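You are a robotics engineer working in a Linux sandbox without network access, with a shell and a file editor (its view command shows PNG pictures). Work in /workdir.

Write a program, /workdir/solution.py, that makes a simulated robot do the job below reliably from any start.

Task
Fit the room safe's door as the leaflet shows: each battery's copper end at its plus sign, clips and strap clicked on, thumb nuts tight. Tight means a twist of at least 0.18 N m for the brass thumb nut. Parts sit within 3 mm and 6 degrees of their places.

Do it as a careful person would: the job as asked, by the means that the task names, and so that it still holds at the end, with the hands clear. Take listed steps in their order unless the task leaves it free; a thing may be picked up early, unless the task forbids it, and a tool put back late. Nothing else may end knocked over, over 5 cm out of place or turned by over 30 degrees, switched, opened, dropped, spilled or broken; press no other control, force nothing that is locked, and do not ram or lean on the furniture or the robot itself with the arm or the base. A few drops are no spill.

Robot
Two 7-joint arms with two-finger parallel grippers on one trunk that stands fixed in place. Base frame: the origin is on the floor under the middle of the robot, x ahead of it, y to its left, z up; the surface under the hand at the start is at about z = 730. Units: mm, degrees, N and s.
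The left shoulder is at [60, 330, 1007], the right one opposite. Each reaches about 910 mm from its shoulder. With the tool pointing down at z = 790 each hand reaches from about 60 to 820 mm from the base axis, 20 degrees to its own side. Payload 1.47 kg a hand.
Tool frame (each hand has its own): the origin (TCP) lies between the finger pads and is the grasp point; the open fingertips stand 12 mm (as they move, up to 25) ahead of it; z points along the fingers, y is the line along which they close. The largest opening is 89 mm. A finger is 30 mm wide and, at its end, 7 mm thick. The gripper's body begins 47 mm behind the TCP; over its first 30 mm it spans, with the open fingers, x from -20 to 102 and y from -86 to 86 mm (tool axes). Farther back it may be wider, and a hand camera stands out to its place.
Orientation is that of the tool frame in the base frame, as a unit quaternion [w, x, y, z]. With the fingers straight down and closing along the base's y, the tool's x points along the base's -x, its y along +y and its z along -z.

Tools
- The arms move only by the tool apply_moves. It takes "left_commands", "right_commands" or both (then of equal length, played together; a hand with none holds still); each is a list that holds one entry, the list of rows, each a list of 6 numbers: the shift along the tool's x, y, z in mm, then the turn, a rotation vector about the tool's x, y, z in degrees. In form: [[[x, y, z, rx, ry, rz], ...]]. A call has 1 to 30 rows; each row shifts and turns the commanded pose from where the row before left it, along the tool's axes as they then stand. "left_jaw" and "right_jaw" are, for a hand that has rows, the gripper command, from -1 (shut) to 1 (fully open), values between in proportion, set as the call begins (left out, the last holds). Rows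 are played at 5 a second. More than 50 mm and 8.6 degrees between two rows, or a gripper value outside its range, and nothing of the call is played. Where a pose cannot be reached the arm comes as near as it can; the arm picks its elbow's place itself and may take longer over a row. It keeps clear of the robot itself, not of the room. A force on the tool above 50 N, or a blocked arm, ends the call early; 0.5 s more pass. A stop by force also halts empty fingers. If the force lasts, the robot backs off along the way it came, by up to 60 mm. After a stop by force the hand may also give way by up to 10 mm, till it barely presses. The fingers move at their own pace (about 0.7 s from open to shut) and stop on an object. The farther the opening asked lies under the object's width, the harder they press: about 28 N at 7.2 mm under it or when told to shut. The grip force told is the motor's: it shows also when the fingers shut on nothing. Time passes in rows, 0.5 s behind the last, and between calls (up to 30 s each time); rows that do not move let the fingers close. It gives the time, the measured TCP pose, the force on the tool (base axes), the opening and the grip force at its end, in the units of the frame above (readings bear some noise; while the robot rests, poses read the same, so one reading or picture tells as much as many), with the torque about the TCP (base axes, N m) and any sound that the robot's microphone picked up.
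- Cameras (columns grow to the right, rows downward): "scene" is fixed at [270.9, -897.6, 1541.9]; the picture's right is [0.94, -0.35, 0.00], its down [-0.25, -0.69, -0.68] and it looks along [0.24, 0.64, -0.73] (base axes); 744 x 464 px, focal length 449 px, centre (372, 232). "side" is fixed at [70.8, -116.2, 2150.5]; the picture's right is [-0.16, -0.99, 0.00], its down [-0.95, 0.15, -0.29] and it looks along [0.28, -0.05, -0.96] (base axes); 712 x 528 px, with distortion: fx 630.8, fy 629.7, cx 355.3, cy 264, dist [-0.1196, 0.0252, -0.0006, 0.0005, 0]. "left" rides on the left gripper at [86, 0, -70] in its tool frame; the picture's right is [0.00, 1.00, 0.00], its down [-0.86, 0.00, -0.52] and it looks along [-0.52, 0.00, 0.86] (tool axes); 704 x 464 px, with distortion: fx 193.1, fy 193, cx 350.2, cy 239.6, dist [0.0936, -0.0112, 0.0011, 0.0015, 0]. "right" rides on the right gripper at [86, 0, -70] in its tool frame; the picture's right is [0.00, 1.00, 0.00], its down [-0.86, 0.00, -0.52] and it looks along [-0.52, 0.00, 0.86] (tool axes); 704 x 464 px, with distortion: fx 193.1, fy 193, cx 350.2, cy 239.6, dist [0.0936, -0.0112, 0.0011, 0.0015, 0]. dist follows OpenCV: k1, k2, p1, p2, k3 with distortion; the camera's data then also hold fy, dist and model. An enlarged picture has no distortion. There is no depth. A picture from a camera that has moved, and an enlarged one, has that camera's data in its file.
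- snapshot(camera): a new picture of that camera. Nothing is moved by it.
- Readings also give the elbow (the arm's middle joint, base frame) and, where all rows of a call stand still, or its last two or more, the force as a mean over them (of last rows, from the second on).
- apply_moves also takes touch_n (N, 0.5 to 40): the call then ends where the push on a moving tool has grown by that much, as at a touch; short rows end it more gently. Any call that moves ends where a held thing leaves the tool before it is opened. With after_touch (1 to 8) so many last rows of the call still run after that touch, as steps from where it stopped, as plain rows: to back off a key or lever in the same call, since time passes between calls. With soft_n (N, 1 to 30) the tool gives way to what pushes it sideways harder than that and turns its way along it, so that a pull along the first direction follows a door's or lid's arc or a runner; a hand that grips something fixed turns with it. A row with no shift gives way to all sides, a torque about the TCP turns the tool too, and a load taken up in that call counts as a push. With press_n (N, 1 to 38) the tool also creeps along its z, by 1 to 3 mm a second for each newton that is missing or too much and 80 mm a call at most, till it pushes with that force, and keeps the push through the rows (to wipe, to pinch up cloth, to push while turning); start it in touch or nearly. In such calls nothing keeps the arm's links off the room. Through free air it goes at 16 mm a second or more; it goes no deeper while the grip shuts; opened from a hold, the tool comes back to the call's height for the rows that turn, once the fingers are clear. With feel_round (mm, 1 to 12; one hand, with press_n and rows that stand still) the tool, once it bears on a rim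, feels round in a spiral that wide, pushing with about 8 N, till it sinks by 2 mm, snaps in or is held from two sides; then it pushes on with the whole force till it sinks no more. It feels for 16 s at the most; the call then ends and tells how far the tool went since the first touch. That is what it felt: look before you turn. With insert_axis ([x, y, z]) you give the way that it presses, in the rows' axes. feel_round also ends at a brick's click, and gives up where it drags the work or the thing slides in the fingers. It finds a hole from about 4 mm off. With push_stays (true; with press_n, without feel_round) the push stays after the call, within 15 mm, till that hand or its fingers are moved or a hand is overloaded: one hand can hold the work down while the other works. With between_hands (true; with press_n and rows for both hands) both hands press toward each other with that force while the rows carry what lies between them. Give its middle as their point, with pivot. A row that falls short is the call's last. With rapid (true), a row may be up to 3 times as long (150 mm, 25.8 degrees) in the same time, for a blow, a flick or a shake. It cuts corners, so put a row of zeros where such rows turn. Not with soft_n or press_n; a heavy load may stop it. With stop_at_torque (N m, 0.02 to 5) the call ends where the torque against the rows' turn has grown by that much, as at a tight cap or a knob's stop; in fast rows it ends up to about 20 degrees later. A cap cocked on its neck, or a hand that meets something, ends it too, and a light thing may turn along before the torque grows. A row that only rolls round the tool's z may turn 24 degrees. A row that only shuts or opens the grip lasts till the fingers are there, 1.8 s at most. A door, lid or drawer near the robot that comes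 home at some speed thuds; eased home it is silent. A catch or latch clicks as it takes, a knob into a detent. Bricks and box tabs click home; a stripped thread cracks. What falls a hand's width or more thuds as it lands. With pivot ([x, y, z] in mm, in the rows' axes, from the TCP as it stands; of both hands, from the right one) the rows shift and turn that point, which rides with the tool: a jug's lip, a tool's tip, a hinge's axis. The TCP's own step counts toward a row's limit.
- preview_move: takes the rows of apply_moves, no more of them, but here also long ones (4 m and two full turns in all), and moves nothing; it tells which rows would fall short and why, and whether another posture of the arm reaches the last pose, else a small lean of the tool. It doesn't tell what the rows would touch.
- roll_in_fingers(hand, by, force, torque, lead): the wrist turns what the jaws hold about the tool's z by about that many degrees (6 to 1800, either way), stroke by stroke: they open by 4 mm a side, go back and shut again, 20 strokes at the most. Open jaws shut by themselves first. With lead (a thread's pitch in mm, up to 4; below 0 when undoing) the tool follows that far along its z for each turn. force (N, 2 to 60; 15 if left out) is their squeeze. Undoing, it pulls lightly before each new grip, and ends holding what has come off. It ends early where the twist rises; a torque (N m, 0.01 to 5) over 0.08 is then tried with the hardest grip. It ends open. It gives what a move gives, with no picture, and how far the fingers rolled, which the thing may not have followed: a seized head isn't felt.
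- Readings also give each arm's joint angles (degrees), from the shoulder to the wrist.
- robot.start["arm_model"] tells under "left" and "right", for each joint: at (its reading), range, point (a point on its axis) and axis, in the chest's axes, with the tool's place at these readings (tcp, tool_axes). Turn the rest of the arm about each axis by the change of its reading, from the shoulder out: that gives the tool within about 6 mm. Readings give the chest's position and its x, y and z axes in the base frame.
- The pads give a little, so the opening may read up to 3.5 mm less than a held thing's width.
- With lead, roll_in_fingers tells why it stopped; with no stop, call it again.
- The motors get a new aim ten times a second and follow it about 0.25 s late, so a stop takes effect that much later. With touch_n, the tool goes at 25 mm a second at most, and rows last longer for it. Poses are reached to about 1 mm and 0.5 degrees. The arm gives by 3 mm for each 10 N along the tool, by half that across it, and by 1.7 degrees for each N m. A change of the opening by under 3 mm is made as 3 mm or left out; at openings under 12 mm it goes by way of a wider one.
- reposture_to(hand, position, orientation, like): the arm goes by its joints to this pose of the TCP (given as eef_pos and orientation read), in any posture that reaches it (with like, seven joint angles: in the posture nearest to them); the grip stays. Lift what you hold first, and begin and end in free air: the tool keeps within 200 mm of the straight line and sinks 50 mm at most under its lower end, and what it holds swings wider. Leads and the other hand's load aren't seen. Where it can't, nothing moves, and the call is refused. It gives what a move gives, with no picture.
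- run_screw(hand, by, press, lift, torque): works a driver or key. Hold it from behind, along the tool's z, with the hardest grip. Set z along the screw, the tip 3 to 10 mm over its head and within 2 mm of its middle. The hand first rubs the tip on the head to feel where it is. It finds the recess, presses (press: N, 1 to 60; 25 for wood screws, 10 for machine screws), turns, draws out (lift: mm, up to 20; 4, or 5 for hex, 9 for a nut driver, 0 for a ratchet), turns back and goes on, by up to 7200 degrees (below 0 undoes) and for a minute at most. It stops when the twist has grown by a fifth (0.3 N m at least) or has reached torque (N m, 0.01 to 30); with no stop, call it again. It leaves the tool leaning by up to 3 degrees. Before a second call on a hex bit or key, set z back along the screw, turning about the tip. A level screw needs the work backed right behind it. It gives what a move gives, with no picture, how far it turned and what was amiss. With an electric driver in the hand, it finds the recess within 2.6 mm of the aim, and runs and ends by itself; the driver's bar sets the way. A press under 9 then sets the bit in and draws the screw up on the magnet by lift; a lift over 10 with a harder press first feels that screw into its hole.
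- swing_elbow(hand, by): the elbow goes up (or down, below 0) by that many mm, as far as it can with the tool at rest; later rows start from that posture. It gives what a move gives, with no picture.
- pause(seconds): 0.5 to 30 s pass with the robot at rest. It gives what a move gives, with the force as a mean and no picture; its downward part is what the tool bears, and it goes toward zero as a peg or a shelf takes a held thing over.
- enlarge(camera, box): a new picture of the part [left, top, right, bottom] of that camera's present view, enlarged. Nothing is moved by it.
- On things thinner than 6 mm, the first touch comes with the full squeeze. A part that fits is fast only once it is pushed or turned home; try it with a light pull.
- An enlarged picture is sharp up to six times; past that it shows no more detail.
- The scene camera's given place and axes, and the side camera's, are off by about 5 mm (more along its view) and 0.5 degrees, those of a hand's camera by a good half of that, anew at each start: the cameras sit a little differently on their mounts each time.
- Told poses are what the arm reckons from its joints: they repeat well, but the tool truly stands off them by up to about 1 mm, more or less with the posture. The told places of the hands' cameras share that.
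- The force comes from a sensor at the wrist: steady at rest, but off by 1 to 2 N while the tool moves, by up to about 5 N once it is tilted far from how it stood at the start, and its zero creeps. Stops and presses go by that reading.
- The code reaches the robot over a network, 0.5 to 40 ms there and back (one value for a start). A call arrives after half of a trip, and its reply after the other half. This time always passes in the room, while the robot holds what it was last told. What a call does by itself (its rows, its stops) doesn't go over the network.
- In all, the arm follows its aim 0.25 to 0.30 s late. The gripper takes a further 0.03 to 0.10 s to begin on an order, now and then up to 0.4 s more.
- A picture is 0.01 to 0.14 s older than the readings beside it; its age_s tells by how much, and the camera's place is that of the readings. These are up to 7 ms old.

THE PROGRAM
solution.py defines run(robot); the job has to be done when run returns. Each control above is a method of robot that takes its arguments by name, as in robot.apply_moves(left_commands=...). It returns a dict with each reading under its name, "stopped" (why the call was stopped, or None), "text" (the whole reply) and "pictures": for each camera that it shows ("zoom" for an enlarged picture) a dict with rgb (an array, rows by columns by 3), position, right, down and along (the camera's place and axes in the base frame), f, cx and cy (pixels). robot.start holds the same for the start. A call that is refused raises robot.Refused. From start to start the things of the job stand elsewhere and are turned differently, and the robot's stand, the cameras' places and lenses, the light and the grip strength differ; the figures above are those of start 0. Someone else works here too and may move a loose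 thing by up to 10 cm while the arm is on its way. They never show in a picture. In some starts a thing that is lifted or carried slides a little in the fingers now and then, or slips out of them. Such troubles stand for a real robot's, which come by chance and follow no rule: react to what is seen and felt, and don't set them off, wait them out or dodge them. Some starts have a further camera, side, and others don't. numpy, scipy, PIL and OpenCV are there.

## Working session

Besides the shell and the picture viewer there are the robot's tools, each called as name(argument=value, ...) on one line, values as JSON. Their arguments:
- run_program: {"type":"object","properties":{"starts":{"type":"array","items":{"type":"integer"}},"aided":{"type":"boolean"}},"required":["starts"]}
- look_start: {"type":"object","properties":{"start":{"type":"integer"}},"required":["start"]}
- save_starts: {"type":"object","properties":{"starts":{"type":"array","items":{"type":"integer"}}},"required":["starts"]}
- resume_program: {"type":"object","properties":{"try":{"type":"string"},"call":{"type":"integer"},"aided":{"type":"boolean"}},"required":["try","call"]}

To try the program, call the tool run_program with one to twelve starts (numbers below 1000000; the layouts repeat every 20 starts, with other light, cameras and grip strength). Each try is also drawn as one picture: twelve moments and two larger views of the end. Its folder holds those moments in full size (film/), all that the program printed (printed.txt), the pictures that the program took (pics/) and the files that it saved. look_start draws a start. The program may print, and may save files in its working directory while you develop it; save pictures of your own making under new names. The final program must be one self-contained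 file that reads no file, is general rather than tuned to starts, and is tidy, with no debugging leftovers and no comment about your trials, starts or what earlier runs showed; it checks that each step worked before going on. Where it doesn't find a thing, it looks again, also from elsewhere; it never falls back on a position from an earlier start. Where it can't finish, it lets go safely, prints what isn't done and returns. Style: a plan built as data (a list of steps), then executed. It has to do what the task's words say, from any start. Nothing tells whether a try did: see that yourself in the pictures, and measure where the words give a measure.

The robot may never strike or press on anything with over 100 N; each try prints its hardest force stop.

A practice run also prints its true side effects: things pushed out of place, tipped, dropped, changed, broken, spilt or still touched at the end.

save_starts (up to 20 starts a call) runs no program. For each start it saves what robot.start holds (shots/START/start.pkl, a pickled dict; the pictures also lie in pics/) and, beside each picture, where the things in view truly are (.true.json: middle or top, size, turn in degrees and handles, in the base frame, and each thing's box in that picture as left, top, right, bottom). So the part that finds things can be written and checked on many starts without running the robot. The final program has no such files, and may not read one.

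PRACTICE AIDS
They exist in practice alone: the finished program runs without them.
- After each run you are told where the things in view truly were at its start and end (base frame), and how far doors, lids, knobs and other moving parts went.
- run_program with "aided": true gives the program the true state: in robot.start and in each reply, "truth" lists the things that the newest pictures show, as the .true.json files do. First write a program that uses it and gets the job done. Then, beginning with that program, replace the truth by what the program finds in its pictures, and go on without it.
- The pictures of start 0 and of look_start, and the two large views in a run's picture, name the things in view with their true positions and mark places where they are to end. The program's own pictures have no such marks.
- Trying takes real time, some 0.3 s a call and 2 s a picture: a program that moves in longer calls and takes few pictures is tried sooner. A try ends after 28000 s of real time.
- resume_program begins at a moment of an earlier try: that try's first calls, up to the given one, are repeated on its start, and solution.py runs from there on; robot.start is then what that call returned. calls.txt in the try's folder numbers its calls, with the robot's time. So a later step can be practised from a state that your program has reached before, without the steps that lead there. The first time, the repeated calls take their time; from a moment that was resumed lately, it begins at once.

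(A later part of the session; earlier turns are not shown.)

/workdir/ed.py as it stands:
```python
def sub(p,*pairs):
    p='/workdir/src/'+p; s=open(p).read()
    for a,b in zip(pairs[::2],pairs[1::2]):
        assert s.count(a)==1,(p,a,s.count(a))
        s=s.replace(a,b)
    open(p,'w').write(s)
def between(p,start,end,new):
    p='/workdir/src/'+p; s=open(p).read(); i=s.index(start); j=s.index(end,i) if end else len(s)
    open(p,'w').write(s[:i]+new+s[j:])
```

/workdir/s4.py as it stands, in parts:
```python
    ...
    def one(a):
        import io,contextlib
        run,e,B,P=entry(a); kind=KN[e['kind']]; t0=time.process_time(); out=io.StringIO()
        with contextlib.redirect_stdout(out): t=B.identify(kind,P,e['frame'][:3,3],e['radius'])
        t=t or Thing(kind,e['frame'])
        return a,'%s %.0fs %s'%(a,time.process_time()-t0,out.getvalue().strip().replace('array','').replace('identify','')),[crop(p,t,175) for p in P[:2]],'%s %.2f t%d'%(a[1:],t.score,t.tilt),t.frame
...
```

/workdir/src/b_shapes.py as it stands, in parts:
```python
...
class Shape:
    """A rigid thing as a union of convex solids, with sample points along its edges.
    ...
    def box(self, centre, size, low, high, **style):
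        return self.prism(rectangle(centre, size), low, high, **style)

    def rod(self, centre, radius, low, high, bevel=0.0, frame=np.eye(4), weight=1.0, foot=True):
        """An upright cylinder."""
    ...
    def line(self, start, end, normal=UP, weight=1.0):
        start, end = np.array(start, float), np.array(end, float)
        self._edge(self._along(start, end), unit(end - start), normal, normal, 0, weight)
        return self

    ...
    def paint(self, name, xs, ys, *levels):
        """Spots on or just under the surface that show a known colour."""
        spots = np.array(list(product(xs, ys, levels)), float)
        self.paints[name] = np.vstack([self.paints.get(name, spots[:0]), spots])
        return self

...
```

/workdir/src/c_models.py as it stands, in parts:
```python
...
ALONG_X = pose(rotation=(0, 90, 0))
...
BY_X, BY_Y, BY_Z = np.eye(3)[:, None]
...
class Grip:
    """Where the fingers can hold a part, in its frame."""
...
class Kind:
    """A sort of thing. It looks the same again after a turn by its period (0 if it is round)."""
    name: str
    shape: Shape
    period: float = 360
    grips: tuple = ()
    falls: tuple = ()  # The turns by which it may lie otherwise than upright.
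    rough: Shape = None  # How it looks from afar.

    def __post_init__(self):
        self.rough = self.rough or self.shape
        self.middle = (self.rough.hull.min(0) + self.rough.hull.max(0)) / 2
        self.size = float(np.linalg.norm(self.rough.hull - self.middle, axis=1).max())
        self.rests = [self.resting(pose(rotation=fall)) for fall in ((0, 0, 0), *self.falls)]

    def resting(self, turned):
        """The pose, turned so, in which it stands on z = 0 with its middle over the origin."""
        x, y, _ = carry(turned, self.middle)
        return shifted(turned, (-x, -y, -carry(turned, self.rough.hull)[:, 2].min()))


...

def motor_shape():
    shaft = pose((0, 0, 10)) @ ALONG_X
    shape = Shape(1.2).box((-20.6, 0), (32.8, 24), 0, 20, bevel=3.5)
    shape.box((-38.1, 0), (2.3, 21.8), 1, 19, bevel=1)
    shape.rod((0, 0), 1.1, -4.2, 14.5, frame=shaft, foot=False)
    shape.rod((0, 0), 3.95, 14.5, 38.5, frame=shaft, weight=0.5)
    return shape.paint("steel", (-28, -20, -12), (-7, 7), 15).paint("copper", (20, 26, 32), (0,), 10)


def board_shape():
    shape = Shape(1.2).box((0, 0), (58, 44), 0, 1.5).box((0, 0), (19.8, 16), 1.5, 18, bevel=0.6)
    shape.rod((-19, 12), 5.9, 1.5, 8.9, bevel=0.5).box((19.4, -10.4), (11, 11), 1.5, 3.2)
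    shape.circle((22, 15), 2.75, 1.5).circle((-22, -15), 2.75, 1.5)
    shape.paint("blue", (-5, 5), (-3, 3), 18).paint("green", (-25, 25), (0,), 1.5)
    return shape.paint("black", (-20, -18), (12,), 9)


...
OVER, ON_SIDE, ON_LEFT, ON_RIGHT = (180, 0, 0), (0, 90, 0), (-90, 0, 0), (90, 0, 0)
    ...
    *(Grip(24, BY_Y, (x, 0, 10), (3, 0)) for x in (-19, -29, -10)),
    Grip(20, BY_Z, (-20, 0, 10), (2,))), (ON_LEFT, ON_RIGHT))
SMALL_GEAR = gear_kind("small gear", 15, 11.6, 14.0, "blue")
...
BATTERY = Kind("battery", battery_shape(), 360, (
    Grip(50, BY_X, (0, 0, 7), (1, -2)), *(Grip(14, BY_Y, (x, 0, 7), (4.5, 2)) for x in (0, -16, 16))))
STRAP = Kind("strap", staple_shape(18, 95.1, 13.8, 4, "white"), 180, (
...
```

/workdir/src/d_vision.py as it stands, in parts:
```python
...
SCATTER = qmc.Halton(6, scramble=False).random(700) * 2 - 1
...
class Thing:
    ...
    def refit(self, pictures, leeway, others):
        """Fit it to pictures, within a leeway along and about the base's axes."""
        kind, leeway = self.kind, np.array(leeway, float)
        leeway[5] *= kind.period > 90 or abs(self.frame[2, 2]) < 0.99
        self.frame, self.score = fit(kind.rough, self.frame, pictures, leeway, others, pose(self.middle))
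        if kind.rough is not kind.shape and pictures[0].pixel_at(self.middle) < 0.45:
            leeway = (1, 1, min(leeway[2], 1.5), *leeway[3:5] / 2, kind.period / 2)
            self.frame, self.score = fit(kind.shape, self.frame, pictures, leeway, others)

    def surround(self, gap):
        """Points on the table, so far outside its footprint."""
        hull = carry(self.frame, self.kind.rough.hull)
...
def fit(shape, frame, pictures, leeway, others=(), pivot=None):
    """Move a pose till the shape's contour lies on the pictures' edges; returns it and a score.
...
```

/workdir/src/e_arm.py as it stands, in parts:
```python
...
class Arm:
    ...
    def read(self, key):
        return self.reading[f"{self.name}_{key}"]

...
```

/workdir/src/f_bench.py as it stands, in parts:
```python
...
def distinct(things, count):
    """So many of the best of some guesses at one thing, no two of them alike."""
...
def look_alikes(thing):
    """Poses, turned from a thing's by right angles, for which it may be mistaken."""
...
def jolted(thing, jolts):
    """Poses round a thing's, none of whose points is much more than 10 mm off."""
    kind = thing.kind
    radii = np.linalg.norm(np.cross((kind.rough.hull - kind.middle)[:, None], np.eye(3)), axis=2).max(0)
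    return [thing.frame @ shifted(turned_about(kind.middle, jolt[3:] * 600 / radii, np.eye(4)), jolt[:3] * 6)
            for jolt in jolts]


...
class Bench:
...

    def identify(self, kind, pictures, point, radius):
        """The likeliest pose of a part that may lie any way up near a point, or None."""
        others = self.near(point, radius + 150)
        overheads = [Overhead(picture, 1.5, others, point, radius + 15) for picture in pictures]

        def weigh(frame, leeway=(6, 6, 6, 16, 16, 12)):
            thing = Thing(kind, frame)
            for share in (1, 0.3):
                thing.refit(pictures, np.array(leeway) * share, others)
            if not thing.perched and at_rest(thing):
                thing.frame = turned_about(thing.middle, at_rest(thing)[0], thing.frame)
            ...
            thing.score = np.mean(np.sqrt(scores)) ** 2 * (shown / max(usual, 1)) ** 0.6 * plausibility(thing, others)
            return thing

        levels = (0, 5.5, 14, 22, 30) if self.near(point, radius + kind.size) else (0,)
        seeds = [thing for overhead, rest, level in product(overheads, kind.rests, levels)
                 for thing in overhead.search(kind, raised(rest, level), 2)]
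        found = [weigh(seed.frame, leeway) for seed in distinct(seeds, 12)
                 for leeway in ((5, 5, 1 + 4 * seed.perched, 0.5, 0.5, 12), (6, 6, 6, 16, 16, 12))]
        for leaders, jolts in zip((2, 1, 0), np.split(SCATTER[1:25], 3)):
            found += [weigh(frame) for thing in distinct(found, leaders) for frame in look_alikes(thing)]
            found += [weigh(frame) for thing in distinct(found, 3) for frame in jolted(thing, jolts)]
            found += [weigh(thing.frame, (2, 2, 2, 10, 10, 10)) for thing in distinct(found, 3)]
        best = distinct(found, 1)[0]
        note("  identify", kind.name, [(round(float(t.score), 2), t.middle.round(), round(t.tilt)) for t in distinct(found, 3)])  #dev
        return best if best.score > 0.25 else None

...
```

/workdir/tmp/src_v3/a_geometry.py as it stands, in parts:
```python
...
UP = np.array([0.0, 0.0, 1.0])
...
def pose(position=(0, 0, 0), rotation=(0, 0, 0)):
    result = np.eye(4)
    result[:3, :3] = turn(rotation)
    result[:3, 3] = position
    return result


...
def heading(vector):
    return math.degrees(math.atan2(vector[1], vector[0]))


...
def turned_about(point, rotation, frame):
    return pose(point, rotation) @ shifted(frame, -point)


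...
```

View /workdir/tmp/m.png

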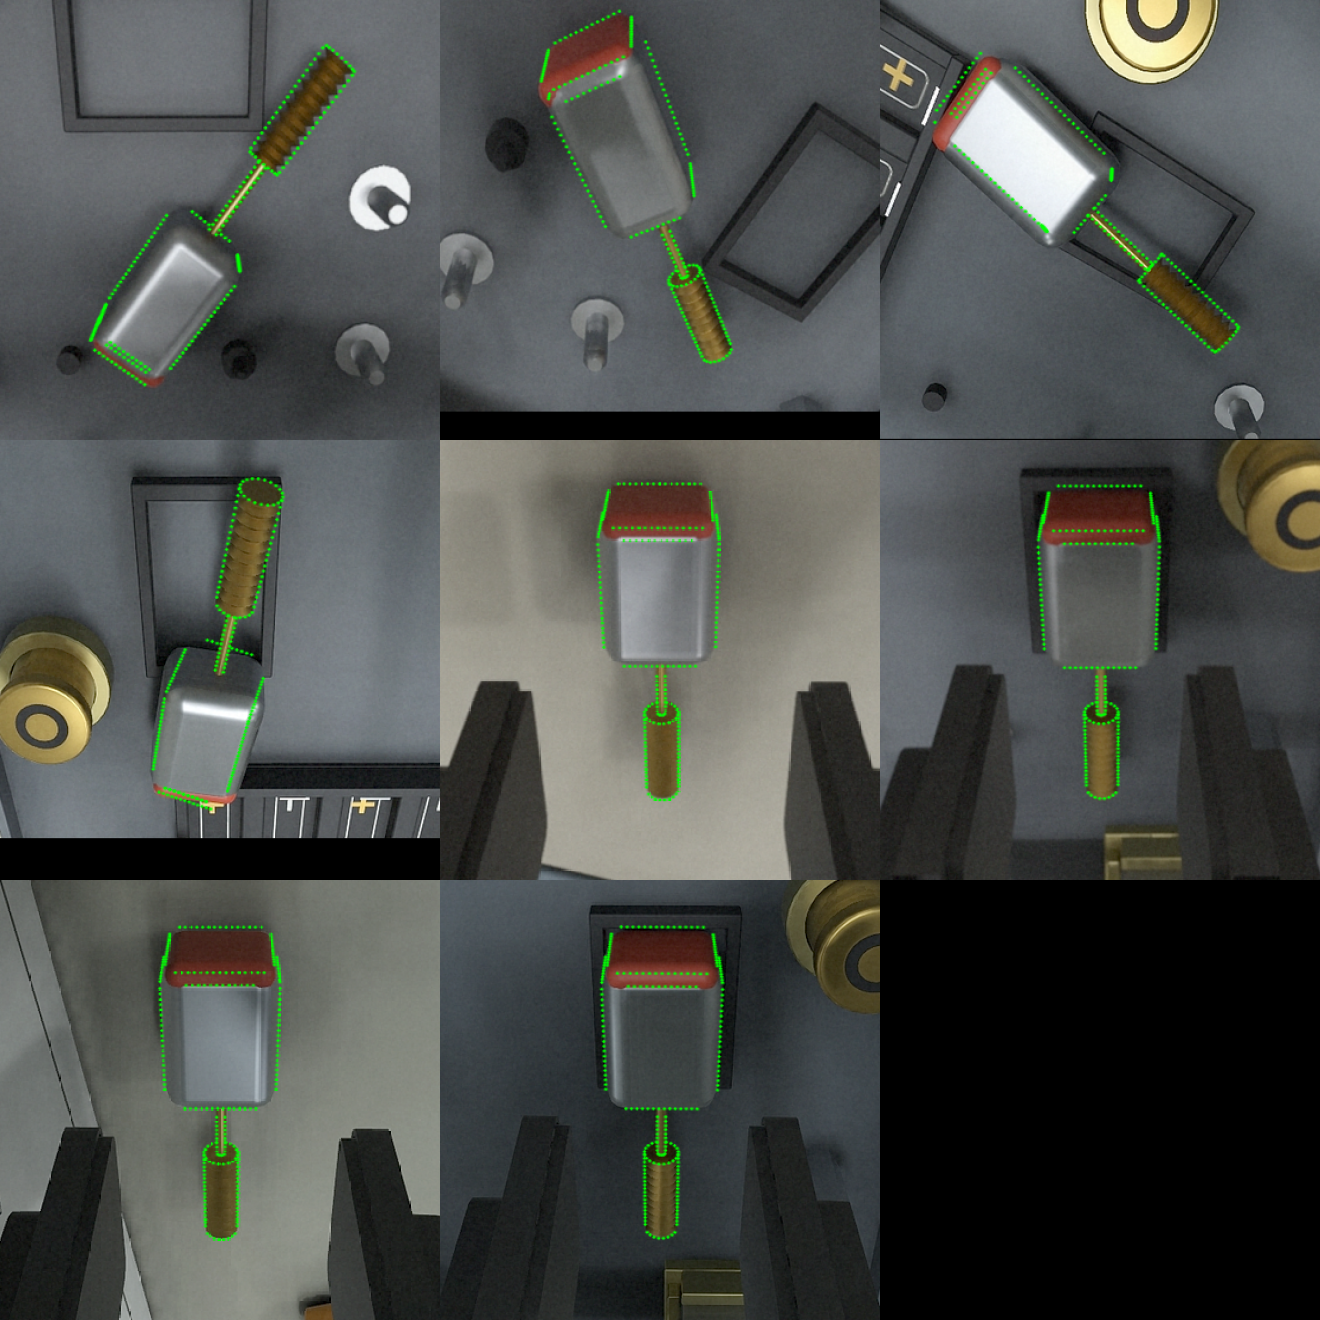

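```bash
cd /workdir && export OMP_NUM_THREADS=1; python - <<'E'
from ed import *
between('c_models.py','def motor_shape():','def board_shape','''def motor_shape():
    shaft = pose((0, 0, 10)) @ ALONG_X
    shape = Shape(1.2).box((-20.5, 0), (32.7, 23.6), 0.2, 19.8, bevel=3.7)
    shape.box((-38, 0), (2.45, 21.2), 1, 19, bevel=1.4)
    shape.line((-35, -7, 19.8), (-35, 7, 19.8)).line((-35, -7, 0.2), (-35, 7, 0.2), -UP)
    shape.rod((0, 0), 0.95, -4.1, 14.5, frame=shaft, foot=False)
    shape.rod((0, 0), 3.95, 14.5, 38.5, frame=shaft, weight=0.5)
    return shape.paint("steel", (-28, -20, -12), (-7, 7), 5, 15).paint("copper", (20, 26, 32), (0,), 10)


''')
sub('c_models.py','''    """A sort of thing. It looks the same again after a turn by its period (0 if it is round)."""
    name: str
    shape: Shape
    period: float = 360
''','''    """A sort of thing."""
    name: str
    shape: Shape
    period: float = 360  # It looks the same again after such a turn about z; 0 if it is round.
''','''    rough: Shape = None  # How it looks from afar.
''','''    rough: Shape = None  # How it looks from afar.
    roll: float = 360  # It looks the same again after such a turn about x.
''','Grip(20, BY_Z, (-20, 0, 10), (2,))), (ON_LEFT, ON_RIGHT))','Grip(20, BY_Z, (-20, 0, 10), (2,))), (ON_LEFT, ON_RIGHT), roll=180)',
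'for x in (0, -16, 16))))','for x in (0, -16, 16))),\n    roll=0.1)')
sub('d_vision.py','''            self.frame, self.score = fit(kind.shape, self.frame, pictures, leeway, others)
''','''            self.frame, self.score = fit(kind.shape, self.frame, pictures, leeway, others)
        roll = round(heading((self.frame[2, 2], -self.frame[2, 1])) / kind.roll) * kind.roll
        self.frame = self.frame @ turned_about(kind.middle, (roll, 0, 0), np.eye(4))
''')
sub('f_bench.py','''    def identify(self, kind, pictures, point, radius):
        """The likeliest pose of a part that may lie any way up near a point, or None."""
''','''    def identify(self, kind, pictures, point, radius, rounds):
        """The likeliest pose of a part that may lie any way up near a point, or None."""
''','''        for leaders, jolts in zip((2, 1, 0), np.split(SCATTER[1:25], 3)):
            found += [weigh(frame) for thing in distinct(found, leaders) for frame in look_alikes(thing)]
            found += [weigh(frame) for thing in distinct(found, 3) for frame in jolted(thing, jolts)]
''','''        for n in range(rounds):
            found += [weigh(frame) for thing in distinct(found, 2 - n) for frame in look_alikes(thing)]
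            found += [weigh(frame) for thing in distinct(found, 3)
                      for frame in jolted(thing, SCATTER[1 + 7 * n:8 + 7 * n])]
''')
s=open('s4.py').read().replace("e['radius'])","e['radius'],3 if e['radius']<50 else 1)"); open('s4.py','w').write(s)
E
time python s4.py wide | cut -c1-150
```

```text
016/3:14 10s  locking bar [(0.56, ([ 453., -740.,  745.]), 0), (0.5, ([ 447., -742.,  739.]), 90), (0.5, ([ 459., -738.,  739.]), 90)]
016/3:25 17s  locking bar [(0.62, ([ 370., -420.,  749.]), 10), (0.56, ([ 375., -419.,  743.]), 97), (0.56, ([ 363., -420.,  744.]), 83)]
016/3:56 12s  clip [(0.74, ([ 397., -515.,  739.]), 180), (0.55, ([ 394., -516.,  739.]), 0), (0.53, ([ 396., -516.,  739.]), 90)]
016/3:62 11s  clip [(0.79, ([ 397., -515.,  739.]), 180), (0.77, ([ 397., -515.,  738.]), 0), (0.65, ([ 397., -515.,  738.]), 90)]
016/3:69 11s  clip [(0.87, ([ 388., -529.,  739.]), 90), (0.46, ([ 388., -529.,  738.]), 180), (0.35, ([ 388., -529.,  740.]), 90)]
016/3:75 11s  clip [(0.89, ([ 389., -529.,  738.]), 90), (0.46, ([ 388., -530.,  740.]), 180), (0.41, ([ 388., -540.,  740.]), 90)]
016/3:82 11s  clip [(0.76, ([ 385., -565.,  738.]), 180), (0.69, ([ 386., -565.,  738.]), 0), (0.65, ([ 386., -565.,  738.]), 90)]
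016/3:108 17s  yoke [(0.87, ([ 442., -351.,  761.]), 10), (0.79, ([ 444., -350.,  748.]), 171), (0.61, ([ 442., -353.,  758.]), 37)]
016/3:119 14s  key barrel [(0.37, ([ 517., -212.,  747.]), 94), (0.34, ([ 491., -184.,  748.]), 9), (0.34, ([ 515., -214.,  748.]), 72)]
016/3:183 16s  motor [(0.53, ([ 445., -247.,  748.]), 88), (0.52, ([ 445., -247.,  748.]), 70), (0.48, ([ 444., -247.,  748.]), 13)]
016/3:209 13s  small gear [(0.59, ([ 441., -269.,  746.]), 14), (0.53, ([ 437., -271.,  746.]), 12), (0.43, ([ 439., -270.,  746.]), 0)]
016/3:277 17s  large gear [(0.38, ([ 384., -225.,  754.]), 25), (0.37, ([ 382., -223.,  746.]), 173), (0.37, ([ 384., -221.,  747.]), 155)]
016/3:334 19s  circuit board [(0.67, ([ 392., -192.,  764.]), 18), (0.57, ([ 394., -192.,  764.]), 18), (0.53, ([ 394., -192.,  768.]), 10)]
016/3:369 11s  battery [(0.77, ([491., -45., 738.]), 0), (0.64, ([ 470., -153.,  756.]), 0), (0.47, ([590., -79., 740.]), 0)]
016/3:388 12s  battery [(0.71, ([ 439., -126.,  754.]), 0), (0.55, ([ 475., -153.,  754.]), 5), (0.46, ([ 477., -156.,  760.]), 0)]
016/3:399 12s  battery [(0.73, ([ 410., -152.,  754.]), 14), (0.7, ([ 410., -153.,  751.]), 12), (0.64, ([ 410., -154.,  755.]), 1)]
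016/3:423 12s  thumb nut [(0.8, ([ 523., -374.,  743.]), 3), (0.73, ([ 523., -373.,  746.]), 177), (0.71, ([ 524., -372.,  750.]), 180)]
016/3:437 11s  thumb nut [(0.85, ([ 529., -447.,  738.]), 0), (0.77, ([ 529., -448.,  737.]), 180), (0.39, ([ 530., -448.,  738.]), 15)]
016/6:27 12s  clip [(0.8, ([ 435., -303.,  756.]), 13), (0.8, ([ 436., -305.,  755.]), 17), (0.75, ([ 435., -303.,  758.]), 18)]
016/6:43 17s  yoke [(0.76, ([ 327., -367.,  740.]), 0), (0.64, ([ 328., -362.,  743.]), 175), (0.63, ([ 327., -363.,  750.]), 0)]
016/6:56 14s  key barrel [(0.68, ([ 467., -115.,  753.]), 19), (0.66, ([ 464., -113.,  750.]), 5), (0.65, ([ 467., -111.,  750.]), 10)]
016/6:65 16s  motor [(0.62, ([ 422., -125.,  753.]), 76), (0.62, ([ 423., -125.,  754.]), 4), (0.59, ([ 423., -125.,  755.]), 90)]
016/6:76 15s  small gear [(0.51, ([ 354., -125.,  747.]), 12), (0.49, ([ 354., -128.,  748.]), 10), (0.48, ([ 352., -128.,  747.]), 14)]
016/6:147 21s  circuit board [(0.68, ([325., -75., 749.]), 3), (0.63, ([324., -74., 746.]), 4), (0.61, ([324., -75., 749.]), 0)]
016/6:212 13s  battery [(0.71, ([397., -39., 751.]), 15), (0.53, ([426., -50., 753.]), 2), (0.52, ([398., -39., 754.]), 0)]
016/6:223 12s  battery [(0.8, ([540.,  -2., 738.]), 0), (0.56, ([499.,  50., 745.]), 12), (0.54, ([431., -50., 753.]), 2)]
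016/6:239 19s  strap [(0.82, ([392., -33., 760.]), 180), (0.82, ([392., -33., 750.]), 1), (0.7, ([396., -32., 760.]), 175)]
016/1:14 17s  locking bar [(0.6, ([ 415., -302.,  738.]), 95), (0.59, ([ 414., -300.,  744.]), 80), (0.57, ([ 414., -300.,  745.]), 72)]
016/1:45 12s  clip [(0.79, ([ 289., -293.,  738.]), 180), (0.73, ([ 290., -294.,  738.]), 0), (0.66, ([ 291., -290.,  744.]), 166)]
016/1:71 14s  clip [(0.78, ([ 314., -168.,  746.]), 7), (0.63, ([ 317., -168.,  747.]), 27), (0.56, ([ 314., -168.,  744.]), 91)]
016/1:105 17s  yoke [(0.65, ([ 403., -295.,  745.]), 133), (0.5, ([ 405., -300.,  743.]), 109), (0.45, ([ 402., -292.,  746.]), 7)]
016/2:19 17s  locking bar [(0.48, ([ 495., -339.,  769.]), 8), (0.45, ([ 501., -339.,  762.]), 95), (0.45, ([ 489., -338.,  763.]), 85)]
016/2:51 12s  clip [(0.91, ([ 455., -390.,  740.]), 89), (0.62, ([ 493., -351.,  762.]), 0), (0.54, ([ 494., -350.,  761.]), 10)]
016/2:77 16s  yoke [(0.8, ([ 473., -318.,  760.]), 12), (0.76, ([ 475., -317.,  759.]), 11), (0.65, ([ 473., -315.,  761.]), 22)]
016/2:88 13s  key barrel [(0.67, ([ 560., -119.,  746.]), 85), (0.51, ([ 559., -122.,  750.]), 87), (0.46, ([ 559., -118.,  739.]), 90)]
017/1:89 21s  strap [(0.84, ([498., 107., 743.]), 168), (0.78, ([496., 107., 740.]), 168), (0.78, ([494., 106., 742.]), 169)]
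real	4m31.475s
user	8m39.922s
sys	0m0.356s
```

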